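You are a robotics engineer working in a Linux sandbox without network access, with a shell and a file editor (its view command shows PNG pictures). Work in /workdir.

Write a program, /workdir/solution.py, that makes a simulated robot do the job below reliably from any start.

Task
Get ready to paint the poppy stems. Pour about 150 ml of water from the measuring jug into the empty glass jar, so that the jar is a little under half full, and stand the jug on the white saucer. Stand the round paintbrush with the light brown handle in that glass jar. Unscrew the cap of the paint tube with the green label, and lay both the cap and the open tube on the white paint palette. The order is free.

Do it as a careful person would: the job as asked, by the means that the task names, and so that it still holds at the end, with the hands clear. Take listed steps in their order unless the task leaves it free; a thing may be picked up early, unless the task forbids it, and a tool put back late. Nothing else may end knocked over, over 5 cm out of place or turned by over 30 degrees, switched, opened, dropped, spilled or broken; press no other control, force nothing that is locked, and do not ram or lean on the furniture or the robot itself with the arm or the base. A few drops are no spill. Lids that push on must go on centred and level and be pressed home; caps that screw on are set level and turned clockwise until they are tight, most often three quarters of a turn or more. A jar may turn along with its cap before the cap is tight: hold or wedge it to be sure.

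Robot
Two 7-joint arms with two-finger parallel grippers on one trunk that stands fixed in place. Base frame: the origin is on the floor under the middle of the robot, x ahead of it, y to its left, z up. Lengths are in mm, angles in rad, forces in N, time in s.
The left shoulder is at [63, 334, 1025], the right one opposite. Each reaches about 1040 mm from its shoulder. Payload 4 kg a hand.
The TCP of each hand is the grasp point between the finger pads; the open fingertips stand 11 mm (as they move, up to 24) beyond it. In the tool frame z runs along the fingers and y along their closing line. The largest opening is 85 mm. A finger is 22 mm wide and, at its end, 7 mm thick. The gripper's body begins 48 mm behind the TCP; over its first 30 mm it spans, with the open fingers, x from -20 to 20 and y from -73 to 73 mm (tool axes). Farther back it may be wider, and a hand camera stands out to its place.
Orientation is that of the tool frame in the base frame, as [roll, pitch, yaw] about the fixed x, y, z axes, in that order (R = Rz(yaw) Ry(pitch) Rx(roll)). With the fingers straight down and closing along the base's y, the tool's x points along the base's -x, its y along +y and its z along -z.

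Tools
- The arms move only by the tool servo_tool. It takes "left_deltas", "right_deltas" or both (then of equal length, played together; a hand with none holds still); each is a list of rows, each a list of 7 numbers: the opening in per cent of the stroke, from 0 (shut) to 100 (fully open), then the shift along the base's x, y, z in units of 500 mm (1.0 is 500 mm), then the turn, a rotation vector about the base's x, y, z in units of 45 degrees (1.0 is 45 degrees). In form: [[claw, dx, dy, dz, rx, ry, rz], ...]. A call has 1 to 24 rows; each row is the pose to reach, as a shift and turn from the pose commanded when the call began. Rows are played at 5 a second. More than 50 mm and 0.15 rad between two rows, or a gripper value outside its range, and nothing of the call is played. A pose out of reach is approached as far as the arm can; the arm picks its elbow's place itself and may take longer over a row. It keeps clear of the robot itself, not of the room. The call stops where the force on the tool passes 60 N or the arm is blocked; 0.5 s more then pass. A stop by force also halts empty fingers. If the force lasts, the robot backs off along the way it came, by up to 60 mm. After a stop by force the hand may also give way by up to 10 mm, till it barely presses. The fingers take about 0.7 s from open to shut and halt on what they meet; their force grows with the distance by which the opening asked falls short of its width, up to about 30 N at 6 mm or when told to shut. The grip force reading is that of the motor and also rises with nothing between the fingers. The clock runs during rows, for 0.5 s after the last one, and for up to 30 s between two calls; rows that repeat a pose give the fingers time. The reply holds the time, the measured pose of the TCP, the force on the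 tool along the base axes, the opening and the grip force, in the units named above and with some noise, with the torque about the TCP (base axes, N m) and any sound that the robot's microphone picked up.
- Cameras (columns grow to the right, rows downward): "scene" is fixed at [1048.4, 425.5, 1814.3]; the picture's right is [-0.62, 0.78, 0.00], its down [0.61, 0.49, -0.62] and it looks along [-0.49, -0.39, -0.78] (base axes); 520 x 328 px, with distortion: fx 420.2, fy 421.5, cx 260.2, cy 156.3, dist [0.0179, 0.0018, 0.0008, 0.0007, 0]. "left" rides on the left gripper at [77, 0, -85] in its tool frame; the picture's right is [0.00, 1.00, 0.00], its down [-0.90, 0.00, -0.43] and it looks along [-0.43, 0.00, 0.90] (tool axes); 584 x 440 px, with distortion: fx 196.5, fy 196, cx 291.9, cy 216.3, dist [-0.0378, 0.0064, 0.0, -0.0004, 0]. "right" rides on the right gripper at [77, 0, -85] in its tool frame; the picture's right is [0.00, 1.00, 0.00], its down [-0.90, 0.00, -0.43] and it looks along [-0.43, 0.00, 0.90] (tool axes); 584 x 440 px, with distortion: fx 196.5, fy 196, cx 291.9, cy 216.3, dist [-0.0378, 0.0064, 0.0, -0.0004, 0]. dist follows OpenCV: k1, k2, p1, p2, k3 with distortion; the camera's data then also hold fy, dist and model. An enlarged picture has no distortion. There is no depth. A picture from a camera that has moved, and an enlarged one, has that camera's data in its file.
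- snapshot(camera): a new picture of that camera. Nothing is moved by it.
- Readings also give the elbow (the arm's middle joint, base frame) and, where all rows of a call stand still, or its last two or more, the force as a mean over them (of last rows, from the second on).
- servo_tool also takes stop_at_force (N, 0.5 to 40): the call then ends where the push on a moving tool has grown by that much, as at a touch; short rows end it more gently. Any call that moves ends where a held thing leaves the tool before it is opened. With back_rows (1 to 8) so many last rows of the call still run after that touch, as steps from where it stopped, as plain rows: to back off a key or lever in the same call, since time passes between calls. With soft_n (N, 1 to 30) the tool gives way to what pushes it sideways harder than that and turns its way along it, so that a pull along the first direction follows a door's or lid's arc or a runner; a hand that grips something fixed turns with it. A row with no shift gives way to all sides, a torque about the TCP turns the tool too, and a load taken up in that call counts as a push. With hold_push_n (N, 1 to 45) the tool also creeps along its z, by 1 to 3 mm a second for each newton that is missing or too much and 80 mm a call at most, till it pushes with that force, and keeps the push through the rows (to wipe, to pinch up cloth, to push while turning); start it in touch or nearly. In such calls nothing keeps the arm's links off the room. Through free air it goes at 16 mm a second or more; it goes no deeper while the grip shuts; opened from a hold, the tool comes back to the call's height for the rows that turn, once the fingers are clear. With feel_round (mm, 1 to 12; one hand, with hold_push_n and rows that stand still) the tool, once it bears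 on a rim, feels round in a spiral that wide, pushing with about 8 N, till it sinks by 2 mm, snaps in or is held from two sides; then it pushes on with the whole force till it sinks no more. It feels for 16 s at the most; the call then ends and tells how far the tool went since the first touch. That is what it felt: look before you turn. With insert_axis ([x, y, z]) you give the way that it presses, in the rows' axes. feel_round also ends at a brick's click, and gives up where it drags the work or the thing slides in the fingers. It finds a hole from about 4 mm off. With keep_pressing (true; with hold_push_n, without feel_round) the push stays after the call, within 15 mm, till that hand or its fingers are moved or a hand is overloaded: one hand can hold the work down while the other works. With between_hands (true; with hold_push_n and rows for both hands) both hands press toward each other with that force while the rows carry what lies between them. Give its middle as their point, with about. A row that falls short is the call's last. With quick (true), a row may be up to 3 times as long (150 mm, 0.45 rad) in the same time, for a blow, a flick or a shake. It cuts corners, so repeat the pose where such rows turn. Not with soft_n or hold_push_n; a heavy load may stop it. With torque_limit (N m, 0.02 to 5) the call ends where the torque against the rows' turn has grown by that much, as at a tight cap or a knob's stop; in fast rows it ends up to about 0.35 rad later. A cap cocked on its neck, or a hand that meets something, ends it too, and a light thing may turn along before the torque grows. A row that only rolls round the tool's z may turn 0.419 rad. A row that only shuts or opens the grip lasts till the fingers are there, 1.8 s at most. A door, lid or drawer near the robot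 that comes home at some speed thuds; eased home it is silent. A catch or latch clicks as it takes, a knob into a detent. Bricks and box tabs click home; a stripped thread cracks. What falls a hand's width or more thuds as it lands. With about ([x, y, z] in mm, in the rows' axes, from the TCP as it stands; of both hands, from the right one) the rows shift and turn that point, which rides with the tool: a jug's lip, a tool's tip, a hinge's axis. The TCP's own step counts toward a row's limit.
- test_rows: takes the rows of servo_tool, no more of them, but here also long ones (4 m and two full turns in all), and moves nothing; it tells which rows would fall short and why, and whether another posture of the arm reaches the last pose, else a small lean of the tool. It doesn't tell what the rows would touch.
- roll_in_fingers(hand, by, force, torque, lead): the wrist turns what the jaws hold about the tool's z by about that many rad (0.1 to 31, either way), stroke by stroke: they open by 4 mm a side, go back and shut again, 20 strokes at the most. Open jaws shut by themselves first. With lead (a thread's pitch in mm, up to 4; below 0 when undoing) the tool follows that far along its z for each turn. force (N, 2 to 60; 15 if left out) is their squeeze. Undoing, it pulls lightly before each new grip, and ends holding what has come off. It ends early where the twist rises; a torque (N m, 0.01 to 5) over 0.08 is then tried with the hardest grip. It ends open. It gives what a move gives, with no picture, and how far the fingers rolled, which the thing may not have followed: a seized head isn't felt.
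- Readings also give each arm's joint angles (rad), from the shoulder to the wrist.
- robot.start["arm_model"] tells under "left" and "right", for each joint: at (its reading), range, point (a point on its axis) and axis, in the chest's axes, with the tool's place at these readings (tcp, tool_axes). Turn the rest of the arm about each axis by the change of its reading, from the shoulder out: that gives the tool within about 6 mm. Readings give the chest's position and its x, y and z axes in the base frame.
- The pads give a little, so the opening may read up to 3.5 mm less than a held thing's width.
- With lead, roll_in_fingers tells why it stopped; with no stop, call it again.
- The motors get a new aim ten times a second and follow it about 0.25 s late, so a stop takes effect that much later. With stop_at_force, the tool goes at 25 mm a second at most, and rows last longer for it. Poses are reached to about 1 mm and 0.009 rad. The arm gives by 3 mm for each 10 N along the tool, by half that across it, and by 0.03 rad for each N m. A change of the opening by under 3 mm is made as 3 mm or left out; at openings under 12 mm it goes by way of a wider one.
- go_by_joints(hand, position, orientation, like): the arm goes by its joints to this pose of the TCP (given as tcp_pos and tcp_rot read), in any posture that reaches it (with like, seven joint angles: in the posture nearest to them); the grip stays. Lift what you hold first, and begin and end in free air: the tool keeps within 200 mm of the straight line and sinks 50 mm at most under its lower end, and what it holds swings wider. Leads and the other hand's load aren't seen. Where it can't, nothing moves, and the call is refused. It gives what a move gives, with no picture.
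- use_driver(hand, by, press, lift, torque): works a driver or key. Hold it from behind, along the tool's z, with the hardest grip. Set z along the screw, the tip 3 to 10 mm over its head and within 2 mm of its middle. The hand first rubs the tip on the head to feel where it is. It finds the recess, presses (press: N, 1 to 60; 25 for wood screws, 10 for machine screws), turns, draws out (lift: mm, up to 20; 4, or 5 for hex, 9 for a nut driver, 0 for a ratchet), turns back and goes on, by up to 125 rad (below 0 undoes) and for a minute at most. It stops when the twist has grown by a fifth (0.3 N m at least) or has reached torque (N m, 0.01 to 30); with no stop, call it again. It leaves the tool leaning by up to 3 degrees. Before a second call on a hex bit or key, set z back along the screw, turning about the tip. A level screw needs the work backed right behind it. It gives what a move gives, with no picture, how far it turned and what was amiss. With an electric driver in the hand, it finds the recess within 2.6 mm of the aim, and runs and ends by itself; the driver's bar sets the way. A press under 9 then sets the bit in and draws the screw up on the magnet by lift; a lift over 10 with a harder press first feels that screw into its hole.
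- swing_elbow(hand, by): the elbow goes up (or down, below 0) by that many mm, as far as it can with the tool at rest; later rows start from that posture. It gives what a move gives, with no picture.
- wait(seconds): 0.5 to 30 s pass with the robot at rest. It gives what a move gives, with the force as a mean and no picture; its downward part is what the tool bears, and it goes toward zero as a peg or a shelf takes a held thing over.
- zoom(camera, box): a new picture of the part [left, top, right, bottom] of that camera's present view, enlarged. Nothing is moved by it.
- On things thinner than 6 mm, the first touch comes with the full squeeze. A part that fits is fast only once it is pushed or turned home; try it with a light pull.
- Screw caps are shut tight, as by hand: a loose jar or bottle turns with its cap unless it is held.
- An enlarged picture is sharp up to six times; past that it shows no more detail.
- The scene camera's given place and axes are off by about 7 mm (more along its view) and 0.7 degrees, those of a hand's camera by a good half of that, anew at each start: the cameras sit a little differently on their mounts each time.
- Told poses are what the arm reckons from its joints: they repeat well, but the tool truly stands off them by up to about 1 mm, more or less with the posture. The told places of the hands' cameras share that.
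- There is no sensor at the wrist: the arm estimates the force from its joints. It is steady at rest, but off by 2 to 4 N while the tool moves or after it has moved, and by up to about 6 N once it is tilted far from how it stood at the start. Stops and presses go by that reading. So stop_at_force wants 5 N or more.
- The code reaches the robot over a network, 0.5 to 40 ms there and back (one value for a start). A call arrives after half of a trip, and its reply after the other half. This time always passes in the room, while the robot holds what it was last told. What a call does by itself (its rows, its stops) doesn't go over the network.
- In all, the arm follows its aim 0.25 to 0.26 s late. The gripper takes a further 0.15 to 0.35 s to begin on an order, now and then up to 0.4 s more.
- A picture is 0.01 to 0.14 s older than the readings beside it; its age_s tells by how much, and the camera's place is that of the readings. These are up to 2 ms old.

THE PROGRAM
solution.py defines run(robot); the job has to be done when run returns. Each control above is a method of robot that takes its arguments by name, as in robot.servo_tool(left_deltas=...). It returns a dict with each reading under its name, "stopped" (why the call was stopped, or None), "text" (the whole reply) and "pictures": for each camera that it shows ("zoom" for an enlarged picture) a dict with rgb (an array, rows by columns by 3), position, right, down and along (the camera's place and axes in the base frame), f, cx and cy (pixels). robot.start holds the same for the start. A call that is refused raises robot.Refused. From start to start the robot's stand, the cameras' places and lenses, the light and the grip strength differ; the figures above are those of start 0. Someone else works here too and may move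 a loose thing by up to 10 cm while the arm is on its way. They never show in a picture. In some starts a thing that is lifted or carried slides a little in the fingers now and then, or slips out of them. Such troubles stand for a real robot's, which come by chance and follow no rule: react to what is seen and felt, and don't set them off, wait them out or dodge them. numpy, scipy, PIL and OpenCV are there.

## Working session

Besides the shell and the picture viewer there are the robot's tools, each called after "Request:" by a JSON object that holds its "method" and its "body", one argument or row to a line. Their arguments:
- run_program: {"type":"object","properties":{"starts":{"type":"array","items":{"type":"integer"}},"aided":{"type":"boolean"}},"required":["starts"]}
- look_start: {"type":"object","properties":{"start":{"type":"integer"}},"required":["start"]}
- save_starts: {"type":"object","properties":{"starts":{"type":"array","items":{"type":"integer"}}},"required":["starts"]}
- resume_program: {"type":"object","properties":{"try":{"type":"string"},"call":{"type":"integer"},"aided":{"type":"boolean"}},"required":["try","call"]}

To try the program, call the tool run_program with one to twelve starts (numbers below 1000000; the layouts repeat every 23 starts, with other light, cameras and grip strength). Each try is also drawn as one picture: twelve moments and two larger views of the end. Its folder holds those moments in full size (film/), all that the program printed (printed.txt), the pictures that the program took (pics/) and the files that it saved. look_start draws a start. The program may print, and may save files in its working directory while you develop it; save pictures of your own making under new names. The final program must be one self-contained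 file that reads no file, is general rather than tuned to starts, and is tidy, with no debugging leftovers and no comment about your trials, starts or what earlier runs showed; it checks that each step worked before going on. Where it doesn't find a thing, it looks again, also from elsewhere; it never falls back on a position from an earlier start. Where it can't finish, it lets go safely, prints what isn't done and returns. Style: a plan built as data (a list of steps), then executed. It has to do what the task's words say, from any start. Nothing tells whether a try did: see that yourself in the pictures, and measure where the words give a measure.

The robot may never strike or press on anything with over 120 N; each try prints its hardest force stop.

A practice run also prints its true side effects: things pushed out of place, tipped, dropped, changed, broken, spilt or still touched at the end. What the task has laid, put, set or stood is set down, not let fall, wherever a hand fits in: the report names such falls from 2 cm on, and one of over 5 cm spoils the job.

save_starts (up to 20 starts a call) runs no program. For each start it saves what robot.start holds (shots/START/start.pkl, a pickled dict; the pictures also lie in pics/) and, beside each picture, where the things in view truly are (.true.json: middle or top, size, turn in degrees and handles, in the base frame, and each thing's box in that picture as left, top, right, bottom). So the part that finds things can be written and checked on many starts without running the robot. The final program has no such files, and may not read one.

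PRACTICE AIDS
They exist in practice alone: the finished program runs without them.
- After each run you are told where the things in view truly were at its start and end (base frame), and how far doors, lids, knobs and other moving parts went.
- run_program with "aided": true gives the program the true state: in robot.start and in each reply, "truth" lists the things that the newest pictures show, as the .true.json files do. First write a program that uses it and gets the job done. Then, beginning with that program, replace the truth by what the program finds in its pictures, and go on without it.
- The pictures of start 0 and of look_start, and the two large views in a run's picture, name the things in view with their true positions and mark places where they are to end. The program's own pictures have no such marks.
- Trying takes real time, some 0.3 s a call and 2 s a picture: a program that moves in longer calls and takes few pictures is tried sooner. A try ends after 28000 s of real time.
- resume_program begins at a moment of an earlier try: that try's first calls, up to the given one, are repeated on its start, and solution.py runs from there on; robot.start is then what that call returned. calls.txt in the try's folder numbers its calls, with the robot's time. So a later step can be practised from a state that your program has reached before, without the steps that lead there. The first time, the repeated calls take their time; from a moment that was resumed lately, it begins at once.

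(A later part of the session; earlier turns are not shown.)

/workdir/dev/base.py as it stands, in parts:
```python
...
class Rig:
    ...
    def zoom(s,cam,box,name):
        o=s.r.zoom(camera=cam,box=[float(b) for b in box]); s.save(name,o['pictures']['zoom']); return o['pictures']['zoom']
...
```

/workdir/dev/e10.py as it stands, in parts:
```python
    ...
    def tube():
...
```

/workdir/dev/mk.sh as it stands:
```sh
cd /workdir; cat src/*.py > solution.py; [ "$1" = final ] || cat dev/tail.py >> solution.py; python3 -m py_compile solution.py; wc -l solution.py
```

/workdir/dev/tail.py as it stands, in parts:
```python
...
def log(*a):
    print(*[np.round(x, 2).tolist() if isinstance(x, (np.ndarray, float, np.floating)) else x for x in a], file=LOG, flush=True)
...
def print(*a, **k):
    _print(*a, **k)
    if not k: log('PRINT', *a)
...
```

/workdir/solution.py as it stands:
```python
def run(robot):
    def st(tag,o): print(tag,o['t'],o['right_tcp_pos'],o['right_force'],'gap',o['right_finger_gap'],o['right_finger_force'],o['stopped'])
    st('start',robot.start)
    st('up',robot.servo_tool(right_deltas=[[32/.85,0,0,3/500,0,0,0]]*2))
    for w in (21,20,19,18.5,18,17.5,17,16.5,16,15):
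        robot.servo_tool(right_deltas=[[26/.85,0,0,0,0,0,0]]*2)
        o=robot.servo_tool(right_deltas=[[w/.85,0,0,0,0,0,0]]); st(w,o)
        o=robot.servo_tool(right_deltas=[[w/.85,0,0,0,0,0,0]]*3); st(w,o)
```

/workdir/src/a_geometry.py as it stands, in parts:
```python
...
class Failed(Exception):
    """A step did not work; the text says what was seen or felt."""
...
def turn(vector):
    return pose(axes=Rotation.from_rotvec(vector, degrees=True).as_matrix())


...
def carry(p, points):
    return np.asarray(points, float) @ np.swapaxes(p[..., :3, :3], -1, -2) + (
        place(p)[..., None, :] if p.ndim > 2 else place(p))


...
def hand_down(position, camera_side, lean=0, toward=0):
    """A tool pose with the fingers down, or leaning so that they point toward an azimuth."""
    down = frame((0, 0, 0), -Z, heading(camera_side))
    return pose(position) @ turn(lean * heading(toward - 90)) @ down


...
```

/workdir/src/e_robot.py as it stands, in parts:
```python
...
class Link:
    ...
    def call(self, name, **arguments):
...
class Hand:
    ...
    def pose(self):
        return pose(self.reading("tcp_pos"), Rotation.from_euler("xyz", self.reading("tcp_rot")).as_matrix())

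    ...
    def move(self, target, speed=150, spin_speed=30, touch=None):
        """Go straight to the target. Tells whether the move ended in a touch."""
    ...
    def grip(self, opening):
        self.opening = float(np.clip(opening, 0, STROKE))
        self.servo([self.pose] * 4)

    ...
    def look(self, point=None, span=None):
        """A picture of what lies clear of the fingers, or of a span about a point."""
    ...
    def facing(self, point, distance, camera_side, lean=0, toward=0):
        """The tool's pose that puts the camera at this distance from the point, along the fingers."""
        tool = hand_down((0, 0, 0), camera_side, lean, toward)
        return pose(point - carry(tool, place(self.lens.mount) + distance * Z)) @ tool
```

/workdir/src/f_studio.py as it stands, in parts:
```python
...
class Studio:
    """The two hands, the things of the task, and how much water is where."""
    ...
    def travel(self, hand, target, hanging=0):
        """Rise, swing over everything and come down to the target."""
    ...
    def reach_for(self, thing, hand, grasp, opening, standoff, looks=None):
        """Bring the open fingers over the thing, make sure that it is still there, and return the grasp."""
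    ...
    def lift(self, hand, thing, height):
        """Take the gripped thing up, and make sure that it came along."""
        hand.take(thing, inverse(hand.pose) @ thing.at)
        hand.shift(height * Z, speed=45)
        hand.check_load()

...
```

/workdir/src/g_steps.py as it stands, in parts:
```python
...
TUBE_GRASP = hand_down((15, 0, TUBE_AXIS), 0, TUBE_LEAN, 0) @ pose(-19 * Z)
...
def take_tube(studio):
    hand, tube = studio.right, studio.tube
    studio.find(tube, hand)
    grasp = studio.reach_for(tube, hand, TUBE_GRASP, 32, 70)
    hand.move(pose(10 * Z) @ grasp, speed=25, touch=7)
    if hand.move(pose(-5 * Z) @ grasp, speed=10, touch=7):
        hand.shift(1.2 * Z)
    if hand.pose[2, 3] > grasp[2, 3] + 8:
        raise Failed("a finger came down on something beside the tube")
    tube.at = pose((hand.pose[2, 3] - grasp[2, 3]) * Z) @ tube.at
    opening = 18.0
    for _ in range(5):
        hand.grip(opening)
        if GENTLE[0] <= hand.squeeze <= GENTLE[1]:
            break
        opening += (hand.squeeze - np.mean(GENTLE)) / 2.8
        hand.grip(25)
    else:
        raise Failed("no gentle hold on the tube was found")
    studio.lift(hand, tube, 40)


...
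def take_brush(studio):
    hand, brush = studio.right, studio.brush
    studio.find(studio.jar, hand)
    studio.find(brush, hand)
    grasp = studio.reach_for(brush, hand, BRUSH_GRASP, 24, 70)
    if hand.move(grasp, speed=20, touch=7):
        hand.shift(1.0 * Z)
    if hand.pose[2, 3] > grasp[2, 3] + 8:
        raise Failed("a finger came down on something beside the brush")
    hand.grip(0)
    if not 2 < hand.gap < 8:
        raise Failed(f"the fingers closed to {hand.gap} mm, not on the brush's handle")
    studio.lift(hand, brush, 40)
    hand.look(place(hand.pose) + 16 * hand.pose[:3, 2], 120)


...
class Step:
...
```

```bash
cd /workdir; cat src/[a-f]*.py > solution.py; cat >> solution.py <<'E'

def run(robot):
    st=Studio(robot); h=st.right
    out=open('log.txt','w')
    t=[t for t in robot.start['truth'] if t['name']=='sap green paint tube']
    if not t:
        st.travel(h,h.facing(np.array([480,-160,750.]),300,0)); t=[t for t in robot.snapshot(camera='right')['truth'] if t['name']=='sap green paint tube']
    t=t[0]
    T=pose([*t['centre'][:2],750])@turn((t['yaw']+90)*Z)
    G=T@hand_down((15,0,8),0,20,0)@pose(-17.5*Z)
    h.grip(32); st.travel(h,pose(30*Z)@G); h.move(G,speed=30)
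    res=[]
    for w in (19.5,19,18.5,18,17.5,17,16.5,16,15,14,12,0):
        robot.servo_tool(right_deltas=[[26/.85,0,0,0,0,0,0]]*2)
        o=robot.servo_tool(right_deltas=[[w/.85,0,0,0,0,0,0]]*4)
        res.append(f"{w}:{o['right_finger_gap']}/{o['right_finger_force']}")
        if o['right_finger_gap']<18.5: break
    print(' '.join(res),file=out); out.close()
E
```

```text
(no output)
```

Request:
{"method": "run_program", "body": {
  "starts": [1,3,4,5,6,11,12,13],
  "aided": true
}}

```text
start 1: the program ran to its end; ended at 47 s after 28 calls; force stops 0; side effects: tube green broken; tube green is still touched; picture: runs/021_start1/film.png
truly, at the start (base frame, mm): measuring jug middle [530.0, -345.0, 822.0], turned -90.0 degrees; glass jar middle [590.0, -210.0, 802.0], turned -90.0 degrees; saucer middle [730.0, -460.0, 760.0], turned -90.0 degrees; round paintbrush middle [528.0, -76.0, 769.0], turned 168.0 degrees; sap green paint tube middle [461.0, -193.0, 757.0], turned 1.0 degrees; paint palette middle [467.0, 316.0, 765.0], turned -84.0 degrees; poppy page middle [539.0, 19.0, 765.0], turned to -0.0 degrees (shut 0.0, open 160.0); sketchbook middle [533.0, 30.0, 761.0], turned -61.0 degrees; tube cap middle [460.0, -154.0, 759.0], turned 1.0 degrees
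truly, at the end (base frame, mm): measuring jug middle [530.0, -345.0, 822.0], turned -90.0 degrees; glass jar middle [590.0, -210.0, 802.0], turned -90.0 degrees; saucer middle [730.0, -460.0, 760.0], turned -90.0 degrees; round paintbrush middle [528.0, -76.0, 769.0], turned 168.0 degrees; sap green paint tube middle [461.0, -192.0, 757.0], turned 2.0 degrees; paint palette middle [467.0, 316.0, 765.0], turned -84.0 degrees; tube cap middle [460.0, -154.0, 759.0], turned 2.0 degrees; poppy page middle [539.0, 19.0, 765.0], turned to -0.0 degrees (shut 0.0, open 160.0); sketchbook middle [533.0, 30.0, 761.0], turned -61.0 degrees; poppy study card middle [700.0, -280.0, 750.0], turned -86.0 degrees; deep yellow paint tube middle [757.0, 27.0, 755.0], turned -75.0 degrees; orange paint tube middle [737.0, 55.0, 754.0], turned -82.0 degrees; lemon yellow paint tube middle [752.0, 44.0, 757.0], turned -80.0 degrees; blank watercolour card middle [830.0, -290.0, 750.0], turned -93.0 degrees; tube cap middle [754.0, 83.0, 760.0], turned 97.0 degrees; violet paint tube middle [712.0, 125.0, 760.0], turned 6.0 degrees
truly, parts that move: poppy page turns from 0 (shut) to 160 (open) degrees: -0 at the start, -0 to -0 on the way, -0 at the end

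start 3: the program ran to its end; ended at 48 s after 28 calls; force stops 0; side effects: tube green broken; tube green is still touched; picture: runs/021_start3/film.png
truly, at the start (base frame, mm): measuring jug middle [580.0, -295.0, 822.0], turned -90.0 degrees; glass jar middle [640.0, -160.0, 802.0], turned -90.0 degrees; saucer middle [780.0, -410.0, 760.0], turned -90.0 degrees; round paintbrush middle [578.0, -26.0, 769.0], turned 168.0 degrees; sap green paint tube middle [511.0, -143.0, 757.0], turned 1.0 degrees; paint palette middle [517.0, 366.0, 765.0], turned -84.0 degrees; poppy page middle [589.0, 69.0, 765.0], turned to -0.0 degrees (shut 0.0, open 160.0); sketchbook middle [583.0, 80.0, 761.0], turned -61.0 degrees; tube cap middle [510.0, -104.0, 759.0], turned 1.0 degrees; palette lid middle [516.0, 362.0, 754.0], turned -84.0 degrees
truly, at the end (base frame, mm): measuring jug middle [580.0, -295.0, 822.0], turned -90.0 degrees; glass jar middle [640.0, -160.0, 802.0], turned -90.0 degrees; saucer middle [780.0, -410.0, 760.0], turned -90.0 degrees; round paintbrush middle [578.0, -26.0, 769.0], turned 168.0 degrees; sap green paint tube middle [511.0, -142.0, 757.0], turned 3.0 degrees; paint palette middle [517.0, 366.0, 765.0], turned -84.0 degrees; tube cap middle [509.0, -104.0, 759.0], turned 3.0 degrees; poppy page middle [589.0, 69.0, 765.0], turned to -0.0 degrees (shut 0.0, open 160.0); sketchbook middle [583.0, 80.0, 761.0], turned -61.0 degrees; poppy study card middle [750.0, -230.0, 750.0], turned -86.0 degrees; deep yellow paint tube middle [807.0, 77.0, 755.0], turned -75.0 degrees; orange paint tube middle [787.0, 105.0, 754.0], turned -82.0 degrees; lemon yellow paint tube middle [802.0, 94.0, 757.0], turned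 -80.0 degrees; blank watercolour card middle [880.0, -240.0, 750.0], turned -93.0 degrees; tube cap middle [823.0, 110.0, 756.0], turned -82.0 degrees; violet paint tube middle [762.0, 175.0, 760.0], turned 6.0 degrees
truly, parts that move: poppy page turns from 0 (shut) to 160 (open) degrees: -0 at the start, -0 to -0 on the way, -0 at the end

start 4: the program ran to its end; ended at 43 s after 26 calls; force stops 0; side effects: tube green is still touched; picture: runs/021_start4/film.png
truly, at the start (base frame, mm): measuring jug middle [530.0, -345.0, 822.0], turned -90.0 degrees; glass jar middle [590.0, -210.0, 802.0], turned -90.0 degrees; saucer middle [730.0, -460.0, 760.0], turned -90.0 degrees; round paintbrush middle [528.0, -76.0, 769.0], turned 168.0 degrees; sap green paint tube middle [461.0, -193.0, 757.0], turned 1.0 degrees; paint palette middle [467.0, 316.0, 765.0], turned -84.0 degrees; tube cap middle [460.0, -154.0, 759.0], turned 1.0 degrees; poppy page middle [539.0, 19.0, 765.0], turned to -0.0 degrees (shut 0.0, open 160.0); sketchbook middle [533.0, 30.0, 761.0], turned -61.0 degrees; poppy study card middle [700.0, -280.0, 750.0], turned -86.0 degrees
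truly, at the end (base frame, mm): measuring jug middle [530.0, -345.0, 822.0], turned -90.0 degrees; glass jar middle [590.0, -210.0, 802.0], turned -90.0 degrees; saucer middle [730.0, -460.0, 760.0], turned -90.0 degrees; round paintbrush middle [528.0, -76.0, 769.0], turned 168.0 degrees; sap green paint tube middle [460.0, -192.0, 757.0], turned 0.0 degrees; paint palette middle [467.0, 316.0, 765.0], turned -84.0 degrees; tube cap middle [459.0, -154.0, 759.0], turned 0.0 degrees; poppy page middle [539.0, 19.0, 765.0], turned to -0.0 degrees (shut 0.0, open 160.0); sketchbook middle [533.0, 30.0, 761.0], turned -61.0 degrees; poppy study card middle [700.0, -280.0, 750.0], turned -86.0 degrees; deep yellow paint tube middle [757.0, 27.0, 755.0], turned -75.0 degrees; orange paint tube middle [737.0, 55.0, 754.0], turned -82.0 degrees; lemon yellow paint tube middle [752.0, 44.0, 757.0], turned -80.0 degrees; blank watercolour card middle [830.0, -290.0, 750.0], turned -93.0 degrees; tube cap middle [754.0, 83.0, 760.0], turned 97.0 degrees; violet paint tube middle [712.0, 125.0, 760.0], turned 6.0 degrees
truly, parts that move: poppy page turns from 0 (shut) to 160 (open) degrees: -0 at the start, -0 to -0 on the way, -0 at the end

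start 5: the program ran to its end; ended at 40 s after 24 calls; force stops 0; side effects: tube green is still touched; picture: runs/021_start5/film.png
truly, at the start (base frame, mm): measuring jug middle [530.0, -295.0, 822.0], turned -90.0 degrees; glass jar middle [590.0, -160.0, 802.0], turned -90.0 degrees; saucer middle [730.0, -410.0, 760.0], turned -90.0 degrees; round paintbrush middle [528.0, -26.0, 769.0], turned 168.0 degrees; sap green paint tube middle [461.0, -143.0, 757.0], turned 1.0 degrees; paint palette middle [467.0, 366.0, 765.0], turned -84.0 degrees; tube cap middle [460.0, -104.0, 759.0], turned 1.0 degrees; poppy study card middle [700.0, -230.0, 750.0], turned -86.0 degrees; poppy page middle [539.0, 69.0, 765.0], turned to -0.0 degrees (shut 0.0, open 160.0); sketchbook middle [533.0, 80.0, 761.0], turned -61.0 degrees
truly, at the end (base frame, mm): measuring jug middle [530.0, -295.0, 822.0], turned -90.0 degrees; glass jar middle [590.0, -160.0, 802.0], turned -90.0 degrees; saucer middle [730.0, -410.0, 760.0], turned -90.0 degrees; round paintbrush middle [528.0, -26.0, 769.0], turned 168.0 degrees; sap green paint tube middle [461.0, -142.0, 757.0], turned 2.0 degrees; paint palette middle [467.0, 366.0, 765.0], turned -84.0 degrees; tube cap middle [460.0, -104.0, 759.0], turned 2.0 degrees; poppy page middle [539.0, 69.0, 765.0], turned to -0.0 degrees (shut 0.0, open 160.0); sketchbook middle [533.0, 80.0, 761.0], turned -61.0 degrees; poppy study card middle [700.0, -230.0, 750.0], turned -86.0 degrees; deep yellow paint tube middle [757.0, 77.0, 755.0], turned -75.0 degrees; orange paint tube middle [737.0, 105.0, 754.0], turned -82.0 degrees; lemon yellow paint tube middle [752.0, 94.0, 757.0], turned -80.0 degrees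; blank watercolour card middle [830.0, -240.0, 750.0], turned -93.0 degrees; tube cap middle [754.0, 133.0, 760.0], turned 97.0 degrees; violet paint tube middle [712.0, 175.0, 760.0], turned 6.0 degrees
truly, parts that move: poppy page turns from 0 (shut) to 160 (open) degrees: -0 at the start, -0 to -0 on the way, -0 at the end

start 6: the program ran to its end; ended at 28 s after 14 calls; force stops 0; side effects: tube green broken; picture: runs/021_start6/film.png
truly, at the start (base frame, mm): measuring jug middle [580.0, -295.0, 822.0], turned -90.0 degrees; glass jar middle [640.0, -160.0, 802.0], turned -90.0 degrees; saucer middle [780.0, -410.0, 760.0], turned -90.0 degrees; round paintbrush middle [578.0, -26.0, 769.0], turned 168.0 degrees; sap green paint tube middle [511.0, -143.0, 757.0], turned 1.0 degrees; paint palette middle [517.0, 366.0, 765.0], turned -84.0 degrees; poppy page middle [589.0, 69.0, 765.0], turned to -0.0 degrees (shut 0.0, open 160.0)
truly, at the end (base frame, mm): measuring jug middle [580.0, -295.0, 822.0], turned -90.0 degrees; glass jar middle [640.0, -160.0, 802.0], turned -90.0 degrees; saucer middle [780.0, -410.0, 760.0], turned -90.0 degrees; round paintbrush middle [578.0, -26.0, 769.0], turned 168.0 degrees; sap green paint tube middle [510.0, -143.0, 757.0], turned 1.0 degrees; paint palette middle [517.0, 366.0, 765.0], turned -84.0 degrees; tube cap middle [509.0, -104.0, 759.0], turned 1.0 degrees; poppy page middle [589.0, 69.0, 765.0], turned to -0.0 degrees (shut 0.0, open 160.0); sketchbook middle [583.0, 80.0, 761.0], turned -61.0 degrees; poppy study card middle [750.0, -230.0, 750.0], turned -86.0 degrees; deep yellow paint tube middle [807.0, 77.0, 755.0], turned -75.0 degrees; orange paint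 tube middle [787.0, 105.0, 754.0], turned -82.0 degrees; lemon yellow paint tube middle [802.0, 94.0, 757.0], turned -80.0 degrees; blank watercolour card middle [880.0, -240.0, 750.0], turned -93.0 degrees; violet paint tube middle [762.0, 175.0, 760.0], turned 6.0 degrees; mauve paint tube middle [798.0, 155.0, 767.0], turned -51.0 degrees
truly, parts that move: poppy page turns from 0 (shut) to 160 (open) degrees: -0 at the start, -0 to -0 on the way, -0 at the end

start 11: the program ran to its end; ended at 27 s after 10 calls; force stops 0; side effects: none; picture: runs/021_start11/film.png
truly, at the start (base frame, mm): measuring jug middle [530.0, -295.0, 822.0], turned -90.0 degrees; glass jar middle [590.0, -160.0, 802.0], turned -90.0 degrees; saucer middle [730.0, -410.0, 760.0], turned -90.0 degrees; round paintbrush middle [528.0, -26.0, 769.0], turned 168.0 degrees; sap green paint tube middle [461.0, -143.0, 757.0], turned 1.0 degrees; paint palette middle [467.0, 366.0, 765.0], turned -84.0 degrees; poppy page middle [539.0, 69.0, 765.0], turned to -0.0 degrees (shut 0.0, open 160.0); sketchbook middle [533.0, 80.0, 761.0], turned -61.0 degrees; tube cap middle [460.0, -104.0, 759.0], turned 1.0 degrees
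truly, at the end (base frame, mm): measuring jug middle [530.0, -295.0, 822.0], turned -90.0 degrees; glass jar middle [590.0, -160.0, 802.0], turned -90.0 degrees; saucer middle [730.0, -410.0, 760.0], turned -90.0 degrees; round paintbrush middle [528.0, -26.0, 769.0], turned 168.0 degrees; sap green paint tube middle [463.0, -142.0, 757.0], turned 3.0 degrees; paint palette middle [467.0, 366.0, 765.0], turned -84.0 degrees; tube cap middle [461.0, -104.0, 759.0], turned 3.0 degrees; poppy page middle [539.0, 69.0, 765.0], turned to -0.0 degrees (shut 0.0, open 160.0); sketchbook middle [533.0, 80.0, 761.0], turned -61.0 degrees; poppy study card middle [700.0, -230.0, 750.0], turned -86.0 degrees; deep yellow paint tube middle [757.0, 77.0, 755.0], turned -75.0 degrees; orange paint tube middle [737.0, 105.0, 754.0], turned -82.0 degrees; lemon yellow paint tube middle [752.0, 94.0, 757.0], turned -80.0 degrees; blank watercolour card middle [830.0, -240.0, 750.0], turned -93.0 degrees; tube cap middle [754.0, 133.0, 760.0], turned 97.0 degrees; tube cap middle [773.0, 111.0, 756.0], turned -82.0 degrees
truly, parts that move: poppy page turns from 0 (shut) to 160 (open) degrees: -0 at the start, -0 to -0 on the way, -0 at the end

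start 12: the program ran to its end; ended at 29 s after 10 calls; force stops 0; side effects: tube green broken; picture: runs/021_start12/film.png
truly, at the start (base frame, mm): measuring jug middle [530.0, -345.0, 822.0], turned -90.0 degrees; glass jar middle [590.0, -210.0, 802.0], turned -90.0 degrees; saucer middle [730.0, -460.0, 760.0], turned -90.0 degrees; round paintbrush middle [528.0, -76.0, 769.0], turned 168.0 degrees; sap green paint tube middle [461.0, -193.0, 757.0], turned 1.0 degrees; paint palette middle [467.0, 316.0, 765.0], turned -84.0 degrees; poppy page middle [539.0, 19.0, 765.0], turned to -0.0 degrees (shut 0.0, open 160.0); sketchbook middle [533.0, 30.0, 761.0], turned -61.0 degrees; tube cap middle [460.0, -154.0, 759.0], turned 1.0 degrees
truly, at the end (base frame, mm): measuring jug middle [530.0, -345.0, 822.0], turned -90.0 degrees; glass jar middle [590.0, -210.0, 802.0], turned -90.0 degrees; saucer middle [730.0, -460.0, 760.0], turned -90.0 degrees; round paintbrush middle [528.0, -76.0, 769.0], turned 168.0 degrees; sap green paint tube middle [460.0, -193.0, 757.0], turned 1.0 degrees; paint palette middle [467.0, 316.0, 765.0], turned -84.0 degrees; tube cap middle [459.0, -154.0, 759.0], turned 1.0 degrees; poppy page middle [539.0, 19.0, 765.0], turned to -0.0 degrees (shut 0.0, open 160.0); sketchbook middle [533.0, 30.0, 761.0], turned -61.0 degrees; poppy study card middle [700.0, -280.0, 750.0], turned -86.0 degrees; deep yellow paint tube middle [757.0, 27.0, 755.0], turned -75.0 degrees; orange paint tube middle [737.0, 55.0, 754.0], turned -82.0 degrees; lemon yellow paint tube middle [752.0, 44.0, 757.0], turned -80.0 degrees; blank watercolour card middle [830.0, -290.0, 750.0], turned -93.0 degrees; violet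 paint tube middle [712.0, 125.0, 760.0], turned 6.0 degrees; mauve paint tube middle [748.0, 105.0, 767.0], turned -51.0 degrees
truly, parts that move: poppy page turns from 0 (shut) to 160 (open) degrees: -0 at the start, -0 to -0 on the way, -0 at the end

start 13: the program ran to its end; ended at 45 s after 26 calls; force stops 0; side effects: tube green broken; tube green is still touched; picture: runs/021_start13/film.png
truly, at the start (base frame, mm): measuring jug middle [530.0, -295.0, 822.0], turned -90.0 degrees; glass jar middle [590.0, -160.0, 802.0], turned -90.0 degrees; saucer middle [730.0, -410.0, 760.0], turned -90.0 degrees; round paintbrush middle [528.0, -26.0, 769.0], turned 168.0 degrees; sap green paint tube middle [461.0, -143.0, 757.0], turned 1.0 degrees; paint palette middle [467.0, 366.0, 765.0], turned -84.0 degrees; poppy page middle [539.0, 69.0, 765.0], turned to -0.0 degrees (shut 0.0, open 160.0); sketchbook middle [533.0, 80.0, 761.0], turned -61.0 degrees; tube cap middle [460.0, -104.0, 759.0], turned 1.0 degrees; palette lid middle [466.0, 362.0, 754.0], turned -84.0 degrees; terracotta water pot middle [695.0, 280.0, 795.0], turned -90.0 degrees; violet paint tube middle [712.0, 175.0, 760.0], turned 6.0 degrees
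truly, at the end (base frame, mm): measuring jug middle [530.0, -295.0, 822.0], turned -90.0 degrees; glass jar middle [590.0, -160.0, 802.0], turned -90.0 degrees; saucer middle [730.0, -410.0, 760.0], turned -90.0 degrees; round paintbrush middle [528.0, -26.0, 769.0], turned 168.0 degrees; sap green paint tube middle [462.0, -142.0, 757.0], turned 2.0 degrees; paint palette middle [467.0, 366.0, 765.0], turned -84.0 degrees; tube cap middle [460.0, -104.0, 759.0], turned 2.0 degrees; poppy page middle [539.0, 69.0, 765.0], turned to -0.0 degrees (shut 0.0, open 160.0); sketchbook middle [533.0, 80.0, 761.0], turned -61.0 degrees; poppy study card middle [700.0, -230.0, 750.0], turned -86.0 degrees; deep yellow paint tube middle [757.0, 77.0, 755.0], turned -75.0 degrees; orange paint tube middle [737.0, 105.0, 754.0], turned -82.0 degrees; lemon yellow paint tube middle [752.0, 94.0, 757.0], turned -80.0 degrees; blank watercolour card middle [830.0, -240.0, 750.0], turned -93.0 degrees; violet paint tube middle [712.0, 175.0, 760.0], turned 6.0 degrees; mauve paint tube middle [748.0, 155.0, 767.0], turned -51.0 degrees
truly, parts that move: poppy page turns from 0 (shut) to 160 (open) degrees: -0 at the start, -0 to -0 on the way, -0 at the end
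```

```bash
cd /workdir; for d in runs/021*; do echo $d $(cat $d/log.txt); done
```

```text
runs/021_start1 19.5:20.0/3.5 19:20.0/2.6 18.5:20.0/1.9 18:20.0/4.2 17.5:20.0/5.2 17:20.0/7.0 16.5:20.0/7.1 16:20.0/9.9 15:19.6/11.6 14:19.6/12.8 12:18.5/14.9 0:14.8/25.9
runs/021_start11 19.5:20.0/1.5 19:19.2/0.1 18.5:18.1/0.0
runs/021_start12 19.5:20.0/3.8 19:20.0/0.8 18.5:17.9/0.0
runs/021_start13 19.5:20.1/6.2 19:20.1/1.9 18.5:20.1/2.8 18:20.1/4.3 17.5:20.1/6.6 17:20.1/7.1 16.5:20.1/8.6 16:20.1/10.5 15:19.8/11.8 14:18.6/12.4 12:16.3/11.6
runs/021_start3 19.5:20.1/1.5 19:20.1/2.0 18.5:20.1/2.6 18:20.1/3.3 17.5:20.1/3.9 17:20.1/4.4 16.5:20.1/6.7 16:20.1/7.2 15:20.1/8.6 14:20.1/10.9 12:18.7/13.7 0:16.0/21.3
runs/021_start4 19.5:19.9/3.5 19:19.9/2.5 18.5:19.9/2.3 18:19.9/3.8 17.5:19.9/5.0 17:19.9/7.6 16.5:19.9/7.7 16:19.9/9.7 15:19.5/9.8 14:18.7/10.6 12:17.6/13.1
runs/021_start5 19.5:20.0/1.3 19:20.0/2.2 18.5:20.0/2.5 18:20.0/4.2 17.5:20.0/5.2 17:20.0/7.5 16.5:20.0/7.5 16:20.0/9.9 15:19.2/11.8 14:18.4/13.8
runs/021_start6 19.5:19.9/11.8 19:19.9/2.7 18.5:19.9/3.8 18:27.6/0.0 17.5:18.0/0.0
```

```bash
cd /workdir; cat > solution.py <<'E'
import time
def run(robot):
    out=open('log.txt','w')
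    robot.servo_tool(right_deltas=[[50/.85,0,0,3/500,0,0,0]]*2)
    o=robot.test_rows(right_deltas=[[50/.85,0,0,0,0,0,0]]); print(list(o),file=out)
    for w in (18,):
        t0=robot.wait(seconds=0.5)['t']
        o=robot.servo_tool(right_deltas=[[w/.85,0,1.5/500,0,0,0,0]])
        res=[]
        for k in range(24):
            res.append(f"{o['t']-t0:.2f}:{o['right_finger_gap']}/{o['right_finger_force']}")
            time.sleep(0.06)
            o=robot.zoom(camera='right',box=[250,200,350,280])
        print(w,' '.join(res),file=out)
    out.close()
E
```

```text
(no output)
```

Request:
{"method": "resume_program", "body": {
  "try": "018_start11",
  "call": 84
}}

```text
start 11: the program crashed; ended at 221 s after 5 calls; force stops 0; side effects: tube green broken; tube green is still touched; picture: runs/022_start11/film.png
truly, at the start (base frame, mm): measuring jug middle [530.0, -295.0, 822.0], turned -90.0 degrees; glass jar middle [590.0, -160.0, 802.0], turned -90.0 degrees; saucer middle [730.0, -410.0, 760.0], turned -90.0 degrees; round paintbrush middle [528.0, -26.0, 769.0], turned 168.0 degrees; sap green paint tube middle [461.0, -143.0, 757.0], turned 1.0 degrees; paint palette middle [467.0, 366.0, 765.0], turned -84.0 degrees; poppy page middle [539.0, 69.0, 765.0], turned to -0.0 degrees (shut 0.0, open 160.0); sketchbook middle [533.0, 80.0, 761.0], turned -61.0 degrees; tube cap middle [460.0, -104.0, 759.0], turned 1.0 degrees
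truly, at the end (base frame, mm): measuring jug middle [719.0, -398.0, 834.0], turned 135.0 degrees; glass jar middle [590.0, -160.0, 802.0], turned -90.0 degrees; saucer middle [730.0, -410.0, 760.0], turned -90.0 degrees; round paintbrush middle [528.0, -26.0, 769.0], turned 168.0 degrees; sap green paint tube middle [461.0, -142.0, 757.0], turned 1.0 degrees; paint palette middle [467.0, 366.0, 765.0], turned -84.0 degrees; tube cap middle [460.0, -104.0, 759.0], turned 1.0 degrees; poppy page middle [539.0, 69.0, 765.0], turned to -0.0 degrees (shut 0.0, open 160.0); sketchbook middle [533.0, 80.0, 761.0], turned -61.0 degrees; poppy study card middle [700.0, -230.0, 750.0], turned -86.0 degrees; palette lid middle [466.0, 362.0, 754.0], turned -84.0 degrees; deep yellow paint tube middle [757.0, 77.0, 755.0], turned -75.0 degrees; orange paint tube middle [737.0, 105.0, 754.0], turned -82.0 degrees; lemon yellow paint tube middle [752.0, 94.0, 757.0], turned -80.0 degrees; blank watercolour card middle [830.0, -240.0, 750.0], turned -93.0 degrees; tube cap middle [754.0, 133.0, 760.0], turned 97.0 degrees
truly, parts that move: poppy page turns from 0 (shut) to 160 (open) degrees: -0 at the start, -0 to -0 on the way, -0 at the end
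Traceback (most recent call last):
  File "solution.py", line 11, in run
    res.append(f"{o['t']-t0:.2f}:{o['right_finger_gap']}/{o['right_finger_force']}")
                  ~^^^^^
KeyError: 't'
```

```bash
cd /workdir; cat $(ls -d runs/*|tail -1)/log.txt
```

```text
['stopped', 'text', 'every row is in reach', 'pictures']
```

```bash
cd /workdir; cat > solution.py <<'E'
import time
def run(robot):
    out=open('log.txt','w')
    robot.servo_tool(right_deltas=[[80/.85,0,0,3/500,0,0,0]]*2)
    print(list(robot.snapshot(camera='right')),file=out,flush=True)
    for w in (18,):
        t0=robot.wait(seconds=0.5)['t']
        o=robot.servo_tool(right_deltas=[[w/.85,0,1.5/500,0,0,0,0]])
        res=[]
        for k in range(24):
            res.append(f"{o['t']-t0:.2f}:{o['right_finger_gap']}/{o['right_finger_force']}")
            time.sleep(0.04)
            o=robot.snapshot(camera='right')
            if 't' not in o: o=robot.wait(seconds=0.5)
        print(w,' '.join(res),file=out)
    out.close()
E
```

```text
(no output)
```

Request:
{"method": "resume_program", "body": {
  "try": "018_start11",
  "call": 84
}}

```text
start 11: the program ran to its end; ended at 248 s after 52 calls; force stops 0; side effects: tube green is still touched; picture: runs/023_start11/film.png
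truly, at the start (base frame, mm): measuring jug middle [530.0, -295.0, 822.0], turned -90.0 degrees; glass jar middle [590.0, -160.0, 802.0], turned -90.0 degrees; saucer middle [730.0, -410.0, 760.0], turned -90.0 degrees; round paintbrush middle [528.0, -26.0, 769.0], turned 168.0 degrees; sap green paint tube middle [461.0, -143.0, 757.0], turned 1.0 degrees; paint palette middle [467.0, 366.0, 765.0], turned -84.0 degrees; poppy page middle [539.0, 69.0, 765.0], turned to -0.0 degrees (shut 0.0, open 160.0); sketchbook middle [533.0, 80.0, 761.0], turned -61.0 degrees; tube cap middle [460.0, -104.0, 759.0], turned 1.0 degrees
truly, at the end (base frame, mm): measuring jug middle [719.0, -398.0, 834.0], turned 135.0 degrees; glass jar middle [590.0, -160.0, 802.0], turned -90.0 degrees; saucer middle [730.0, -410.0, 760.0], turned -90.0 degrees; round paintbrush middle [528.0, -26.0, 769.0], turned 168.0 degrees; sap green paint tube middle [462.0, -142.0, 757.0], turned 2.0 degrees; paint palette middle [467.0, 366.0, 765.0], turned -84.0 degrees; tube cap middle [460.0, -104.0, 759.0], turned 2.0 degrees; poppy page middle [539.0, 69.0, 765.0], turned to -0.0 degrees (shut 0.0, open 160.0); sketchbook middle [533.0, 80.0, 761.0], turned -61.0 degrees; poppy study card middle [700.0, -230.0, 750.0], turned -86.0 degrees; palette lid middle [466.0, 362.0, 754.0], turned -84.0 degrees; deep yellow paint tube middle [757.0, 77.0, 755.0], turned -75.0 degrees; orange paint tube middle [737.0, 105.0, 754.0], turned -82.0 degrees; lemon yellow paint tube middle [752.0, 94.0, 757.0], turned -80.0 degrees; blank watercolour card middle [830.0, -240.0, 750.0], turned -93.0 degrees; tube cap middle [754.0, 133.0, 760.0], turned 97.0 degrees
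truly, parts that move: poppy page turns from 0 (shut) to 160 (open) degrees: -0 at the start, -0 to -0 on the way, -0 at the end
```

```bash
cd /workdir; cat $(ls -d runs/*|tail -1)/log.txt
```

```text
['stopped', 'text', 'taken', 'pictures']
18 1.50:19.6/5.3 2.60:19.6/5.2 3.60:19.6/5.4 4.70:19.6/5.1 5.80:19.6/5.7 6.90:19.6/5.5 8.00:19.6/5.0 9.00:19.6/5.2 10.10:19.6/5.8 11.20:19.6/5.8 12.30:19.6/5.3 13.30:19.6/5.5 14.40:19.6/5.3 15.50:19.6/5.5 16.60:19.6/5.2 17.60:19.6/5.2 18.70:19.6/5.4 19.80:19.6/5.3 20.90:19.6/5.2 22.00:19.6/5.2 23.00:19.6/4.9 24.10:19.6/5.9 25.20:19.6/5.5 26.30:19.6/4.8
```

```bash
cd /workdir; cat > dev/gx.py <<'E'
def run(robot):
    out=open('log.txt','w')
    def g(w,n=1,dz=0):
        return robot.servo_tool(right_deltas=[[w/.85,0,0,dz/500,0,0,0]]*n)
    g(32,2,3.5)
    for k,(pre,w) in enumerate(PROTO):
        t0=g(pre,3)['t']
        o=g(w); t1=o['t']; r=f"{pre}>{w} {t1-t0:.1f}s {o['right_finger_gap']}/{o['right_finger_force']}"
        o=robot.wait(seconds=0.5); print(r,f"{o['right_finger_gap']}/{o['right_finger_force']}",file=out,flush=True)
        if o['right_finger_gap']<18.8: break
E
(echo "PROTO=[(26,17)]*8+[(30,17)]*8+[(23,17)]*8"; cat dev/gx.py) > solution.py
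```

```text
(no output)
```

Request:
{"method": "resume_program", "body": {
  "try": "018_start11",
  "call": 84
}}

```text
start 11: the program ran to its end; ended at 305 s after 73 calls; force stops 0; side effects: tube green is still touched; picture: runs/024_start11/film.png
truly, at the start (base frame, mm): measuring jug middle [530.0, -295.0, 822.0], turned -90.0 degrees; glass jar middle [590.0, -160.0, 802.0], turned -90.0 degrees; saucer middle [730.0, -410.0, 760.0], turned -90.0 degrees; round paintbrush middle [528.0, -26.0, 769.0], turned 168.0 degrees; sap green paint tube middle [461.0, -143.0, 757.0], turned 1.0 degrees; paint palette middle [467.0, 366.0, 765.0], turned -84.0 degrees; poppy page middle [539.0, 69.0, 765.0], turned to -0.0 degrees (shut 0.0, open 160.0); sketchbook middle [533.0, 80.0, 761.0], turned -61.0 degrees; tube cap middle [460.0, -104.0, 759.0], turned 1.0 degrees
truly, at the end (base frame, mm): measuring jug middle [719.0, -398.0, 834.0], turned 135.0 degrees; glass jar middle [590.0, -160.0, 802.0], turned -90.0 degrees; saucer middle [730.0, -410.0, 760.0], turned -90.0 degrees; round paintbrush middle [528.0, -26.0, 769.0], turned 168.0 degrees; sap green paint tube middle [461.0, -142.0, 757.0], turned 2.0 degrees; paint palette middle [467.0, 366.0, 765.0], turned -84.0 degrees; tube cap middle [460.0, -104.0, 759.0], turned 2.0 degrees; poppy page middle [539.0, 69.0, 765.0], turned to -0.0 degrees (shut 0.0, open 160.0); sketchbook middle [533.0, 80.0, 761.0], turned -61.0 degrees; poppy study card middle [700.0, -230.0, 750.0], turned -86.0 degrees; palette lid middle [466.0, 362.0, 754.0], turned -84.0 degrees; deep yellow paint tube middle [757.0, 77.0, 755.0], turned -75.0 degrees; orange paint tube middle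 [737.0, 105.0, 754.0], turned -82.0 degrees; lemon yellow paint tube middle [752.0, 94.0, 757.0], turned -80.0 degrees; blank watercolour card middle [830.0, -240.0, 750.0], turned -93.0 degrees; tube cap middle [754.0, 133.0, 760.0], turned 97.0 degrees
truly, parts that move: poppy page turns from 0 (shut) to 160 (open) degrees: -0 at the start, -0 to -0 on the way, -0 at the end
```

```bash
cd /workdir; cat $(ls -d runs/*|tail -1)/log.txt
```

```text
26>17 1.1s 19.6/10.4 19.6/10.0
26>17 1.1s 19.6/8.4 19.6/8.4
26>17 1.1s 19.6/8.4 19.6/8.1
26>17 1.1s 19.6/8.2 19.6/8.6
26>17 1.1s 19.6/8.1 19.6/9.2
26>17 1.1s 19.6/8.2 19.6/8.7
26>17 1.2s 19.6/8.6 19.6/7.8
26>17 1.3s 19.6/8.6 19.6/8.2
30>17 1.1s 19.6/8.3 19.6/8.3
30>17 1.1s 19.6/8.2 19.6/8.3
30>17 1.1s 19.6/8.3 19.6/8.0
30>17 1.1s 19.6/7.9 19.6/8.1
30>17 1.1s 19.6/8.1 19.6/7.9
30>17 1.1s 19.6/8.4 19.6/8.0
30>17 1.1s 19.6/8.1 19.6/8.3
30>17 1.1s 19.6/8.4 19.6/8.2
23>17 1.1s 19.6/8.4 19.6/8.5
23>17 1.0s 19.6/8.3 19.6/8.5
23>17 1.1s 19.6/8.4 19.6/8.1
23>17 1.1s 19.6/8.1 19.6/8.7
23>17 0.9s 19.6/8.2 19.6/8.2
23>17 1.1s 19.6/8.3 19.6/8.1
23>17 1.1s 19.6/8.5 19.6/8.5
23>17 1.1s 19.6/8.8 19.6/8.6
```

```bash
cd /workdir; (echo "PROTO=[(26,17.5)]*8+[(17,17.5),(17,18),(26,17),(17,18.5),(26,17),(17,19),(26,16),(16,19),(26,16),(16,18.5)]+[(26,18)]*8+[(26,18.5)]*8+[(26,19)]*8"; cat dev/gx.py) > solution.py
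```

```text
(no output)
```

Request:
{"method": "resume_program", "body": {
  "try": "018_start11",
  "call": 84
}}

```text
start 11: the program ran to its end; ended at 283 s after 58 calls; force stops 0; side effects: tube green broken; picture: runs/025_start11/film.png
truly, at the start (base frame, mm): measuring jug middle [530.0, -295.0, 822.0], turned -90.0 degrees; glass jar middle [590.0, -160.0, 802.0], turned -90.0 degrees; saucer middle [730.0, -410.0, 760.0], turned -90.0 degrees; round paintbrush middle [528.0, -26.0, 769.0], turned 168.0 degrees; sap green paint tube middle [461.0, -143.0, 757.0], turned 1.0 degrees; paint palette middle [467.0, 366.0, 765.0], turned -84.0 degrees; poppy page middle [539.0, 69.0, 765.0], turned to -0.0 degrees (shut 0.0, open 160.0); sketchbook middle [533.0, 80.0, 761.0], turned -61.0 degrees; tube cap middle [460.0, -104.0, 759.0], turned 1.0 degrees
truly, at the end (base frame, mm): measuring jug middle [719.0, -398.0, 834.0], turned 135.0 degrees; glass jar middle [590.0, -160.0, 802.0], turned -90.0 degrees; saucer middle [730.0, -410.0, 760.0], turned -90.0 degrees; round paintbrush middle [528.0, -26.0, 769.0], turned 168.0 degrees; sap green paint tube middle [461.0, -142.0, 757.0], turned 2.0 degrees; paint palette middle [467.0, 366.0, 765.0], turned -84.0 degrees; tube cap middle [460.0, -104.0, 759.0], turned 2.0 degrees; poppy page middle [539.0, 69.0, 765.0], turned to -0.0 degrees (shut 0.0, open 160.0); sketchbook middle [533.0, 80.0, 761.0], turned -61.0 degrees; poppy study card middle [700.0, -230.0, 750.0], turned -86.0 degrees; palette lid middle [466.0, 362.0, 754.0], turned -84.0 degrees; deep yellow paint tube middle [757.0, 77.0, 755.0], turned -75.0 degrees; orange paint tube middle [737.0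, 105.0, 754.0], turned -82.0 degrees; lemon yellow paint tube middle [752.0, 94.0, 757.0], turned -80.0 degrees; blank watercolour card middle [830.0, -240.0, 750.0], turned -93.0 degrees; tube cap middle [754.0, 133.0, 760.0], turned 97.0 degrees
truly, parts that move: poppy page turns from 0 (shut) to 160 (open) degrees: -0 at the start, -0 to -0 on the way, -0 at the end
```

```bash
cd /workdir; cat $(ls -d runs/*|tail -1)/log.txt
```

```text
26>17.5 1.1s 19.6/7.2 19.6/7.0
26>17.5 1.1s 19.6/8.2 19.6/8.2
26>17.5 1.1s 19.6/7.8 19.6/8.7
26>17.5 1.1s 19.6/8.1 19.6/8.6
26>17.5 1.1s 19.6/8.4 19.6/8.2
26>17.5 1.1s 19.6/8.1 19.6/8.2
26>17.5 0.9s 19.6/8.3 19.6/7.7
26>17.5 1.1s 19.6/8.7 19.6/8.2
17>17.5 0.7s 19.6/8.3 19.6/8.3
17>18 0.7s 19.6/8.2 19.6/8.3
26>17 1.1s 19.6/11.0 19.6/10.5
17>18.5 0.7s 19.6/10.3 19.6/10.5
26>17 1.1s 19.6/8.5 19.6/8.3
17>19 0.7s 19.6/8.8 19.6/8.4
26>16 1.1s 19.2/11.4 19.2/11.5
16>19 0.7s 19.2/11.6 19.2/11.3
26>16 1.1s 19.2/11.8 19.2/11.7
16>18.5 0.8s 19.2/11.0 19.2/11.4
26>18 1.3s 15.9/29.2 18.5/0.1
```

```bash
cd /workdir; sed -n '28,42p' runs/018_start11/calls.txt | tr '\n' ';'; cat > dev/gx2.py <<'E'
def run(robot):
    out=open('log.txt','w')
    def g(w,n=1,dz=0):
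        return robot.servo_tool(right_deltas=[[w/.85,0,0,dz/500,0,0,0]]*n)
    for (pre,w,n) in PROTO:
        r=f"{pre}>{w}:"
        for k in range(n):
            t0=g(pre,2)['t']
            o=g(w); t1=o['t']; r+=f" | {t1-t0:.1f}s {o['right_finger_gap']}/{o['right_finger_force']:.0f}"
            o=g(w); r+=f" {o['right_finger_gap']}/{o['right_finger_force']:.0f}"
        print(r,file=out,flush=True)
E
(echo "PROTO=[(56,w,6) for w in (48.8,48.4,48,47.5,47,46.5,46,45,44,43,40)]"; cat dev/gx2.py) > solution.py
```

```text
28 104.5 s go_by_joints;29 104.5 s zoom;30 106.3 s servo_tool;31 108.6 s servo_tool;32 110.3 s servo_tool;33 112.1 s servo_tool;34 119.1 s go_by_joints;35 120.8 s servo_tool;36 120.8 s zoom;37 123.0 s servo_tool;38 123.9 s servo_tool;39 123.9 s zoom;40 129.5 s servo_tool;41 130.4 s servo_tool;42 130.4 s zoom;
```

Request:
{"method": "resume_program", "body": {
  "try": "018_start11",
  "call": 32
}}

```text
start 11: the program ran to its end; ended at 335 s after 198 calls; force stops 0; side effects: jug is still touched; picture: runs/026_start11/film.png
truly, at the start (base frame, mm): measuring jug middle [530.0, -295.0, 822.0], turned -90.0 degrees; glass jar middle [590.0, -160.0, 802.0], turned -90.0 degrees; saucer middle [730.0, -410.0, 760.0], turned -90.0 degrees; round paintbrush middle [528.0, -26.0, 769.0], turned 168.0 degrees; sap green paint tube middle [461.0, -143.0, 757.0], turned 1.0 degrees; paint palette middle [467.0, 366.0, 765.0], turned -84.0 degrees; poppy page middle [539.0, 69.0, 765.0], turned to -0.0 degrees (shut 0.0, open 160.0); sketchbook middle [533.0, 80.0, 761.0], turned -61.0 degrees; tube cap middle [460.0, -104.0, 759.0], turned 1.0 degrees
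truly, at the end (base frame, mm): measuring jug middle [532.0, -295.0, 823.0], turned -88.0 degrees; glass jar middle [590.0, -160.0, 802.0], turned -90.0 degrees; saucer middle [730.0, -410.0, 760.0], turned -90.0 degrees; round paintbrush middle [528.0, -26.0, 769.0], turned 168.0 degrees; sap green paint tube middle [461.0, -143.0, 757.0], turned 1.0 degrees; paint palette middle [467.0, 366.0, 765.0], turned -84.0 degrees; poppy study card middle [700.0, -230.0, 750.0], turned -86.0 degrees; tube cap middle [460.0, -104.0, 759.0], turned 1.0 degrees; blank watercolour card middle [830.0, -240.0, 750.0], turned -93.0 degrees; palette lid middle [466.0, 362.0, 754.0], turned -84.0 degrees; pencil sketch middle [514.0, 641.0, 750.0], its own corners [[397.0, 780.0, 751.0], [422.0, 484.0, 750.0], [631.0, 502.0, 750.0], [606.0, 798.0, 750.0]], 100% lying open; terracotta water pot middle [695.0, 280.0, 795.0], turned -90.0 degrees; poppy page middle [539.0, 69.0, 765.0], turned to -0.0 degrees (shut 0.0, open 160.0); bamboo slats middle [871.0, -100.0, 757.0], turned to 115.5 degrees (shut 115.0, open 0.0); bamboo slats middle [871.0, -96.0, 751.0], turned to -0.0 degrees (shut 30.0, open 0.0); bamboo slats middle [871.0, -89.0, 763.0], turned to 62.3 degrees (shut 62.0, open 0.0)
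truly, parts that move: poppy page turns from 0 (shut) to 160 (open) degrees: -0 at the start, -0 to -0 on the way, -0 at the end; wooden paint box lid turns from 0 (shut) to 112 (open) degrees: 112 at the start, 112 to 112 on the way, 112 at the end; bamboo slats turns from 62 (shut) to 0 (open) degrees: 62.3 at the start, 62.3 to 62.3 on the way, 62.3 at the end; bamboo slats turns from 115 (shut) to 0 (open) degrees: 115.5 at the start, 115.5 to 115.5 on the way, 115.5 at the end; bamboo slats turns from 30 (shut) to 0 (open) degrees: 2.3 at the start, 2.3 to 2.3 on the way, 2.3 at the end; bamboo slats turns from 30 (shut) to 0 (open) degrees: -0 at the start, -0 to -0 on the way, -0 at the end
```

```bash
cd /workdir; cat $(ls -d runs/*|tail -1)/log.txt
```

```text
56>48.8: | 0.9s 49.2/0 49.2/0 | 1.1s 49.2/0 49.2/0 | 1.1s 49.2/0 49.2/0 | 1.1s 49.2/0 49.2/0 | 1.2s 49.2/0 49.2/0 | 1.1s 49.2/0 49.2/0
56>48.4: | 1.1s 48.8/2 48.8/2 | 1.1s 48.8/0 48.8/0 | 1.1s 48.8/0 48.8/0 | 0.9s 48.8/0 48.8/0 | 1.1s 48.8/0 48.8/0 | 0.9s 48.8/0 48.8/0
56>48: | 1.1s 48.8/4 48.8/4 | 0.9s 48.8/4 48.8/4 | 1.1s 48.8/4 48.8/4 | 1.0s 48.8/4 48.8/4 | 0.9s 48.8/4 48.8/4 | 1.1s 48.8/4 48.8/4
56>47.5: | 1.3s 48.8/20 48.8/20 | 1.9s 48.8/20 48.8/21 | 1.8s 48.8/20 48.8/20 | 1.7s 48.8/20 48.8/20 | 1.4s 48.8/20 48.8/21 | 1.1s 48.8/21 48.8/20
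56>47: | 1.9s 48.8/20 48.8/21 | 1.6s 48.8/20 48.8/20 | 1.9s 48.8/20 48.8/20 | 1.3s 48.8/20 48.8/20 | 1.1s 48.8/21 48.8/20 | 1.6s 48.8/20 48.8/20
56>46.5: | 1.3s 48.8/21 48.8/21 | 1.3s 48.8/21 48.8/20 | 1.9s 48.8/20 48.8/20 | 2.2s 48.8/20 48.8/21 | 1.1s 48.8/16 48.8/21 | 1.5s 48.8/21 48.8/21
56>46: | 1.8s 48.8/20 48.8/20 | 1.7s 48.8/20 48.8/20 | 2.0s 48.8/21 48.8/20 | 1.8s 48.8/20 48.8/20 | 1.8s 48.8/20 48.8/20 | 1.8s 48.8/20 48.8/20
56>45: | 1.9s 48.8/21 48.8/20 | 1.1s 48.8/21 48.8/21 | 1.1s 48.8/21 48.8/20 | 1.1s 48.8/20 48.8/20 | 1.1s 48.8/21 48.8/20 | 1.1s 48.8/20 48.8/20
56>44: | 1.3s 48.8/25 48.8/24 | 1.2s 48.8/25 48.8/25 | 1.3s 48.8/25 48.8/24 | 1.2s 48.8/24 48.8/24 | 1.1s 48.8/25 48.8/25 | 1.1s 48.8/25 48.8/24
56>43: | 1.8s 48.8/25 48.8/25 | 1.8s 48.8/25 48.8/25 | 2.2s 48.8/25 48.8/25 | 1.7s 48.8/25 48.8/25 | 1.7s 48.8/25 48.8/25 | 2.0s 48.8/25 48.8/25
56>40: | 1.3s 48.8/41 48.8/41 | 1.2s 48.8/34 48.8/34 | 1.3s 48.8/34 48.8/33 | 1.1s 48.8/33 48.8/42 | 1.3s 48.8/34 48.8/34 | 1.3s 48.8/34 48.8/41
```

```bash
cd /workdir; python3 - <<'E'
p='src/g_steps.py'; s=open(p).read()
i=s.index("    hand.move(pose(10 * Z) @ grasp, speed=25, touch=7)"); j=s.index("    studio.lift(hand, tube, 40)")
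s=s[:i]+'''    if hand.move(grasp, speed=20, touch=7):
        raise Failed("a finger came down on something beside the tube")
    hand.grip(17)
'''+s[j:]
s=s.replace("    grasp = studio.reach_for(tube, hand, TUBE_GRASP, 32, 70)","    tube.at[2, 3] = studio.table\n    grasp = studio.reach_for(tube, hand, TUBE_GRASP, 32, 70)")
open(p,'w').write(s)
E
bash dev/mk.sh; cat >> solution.py <<'E'
def hold(st):
    for k in range(4):
        st.link.call('wait',seconds=8); log('F',st.right.gap,st.right.squeeze); st.right.look(carry(st.right.pose@st.right.hold,(30,0,9)),70)
PLAN=[s for s in PLAN if s.goal in ("look over the table","take the green tube","unscrew its cap")]+[Step('h',hold)]
E
```

```text
1200 solution.py
```

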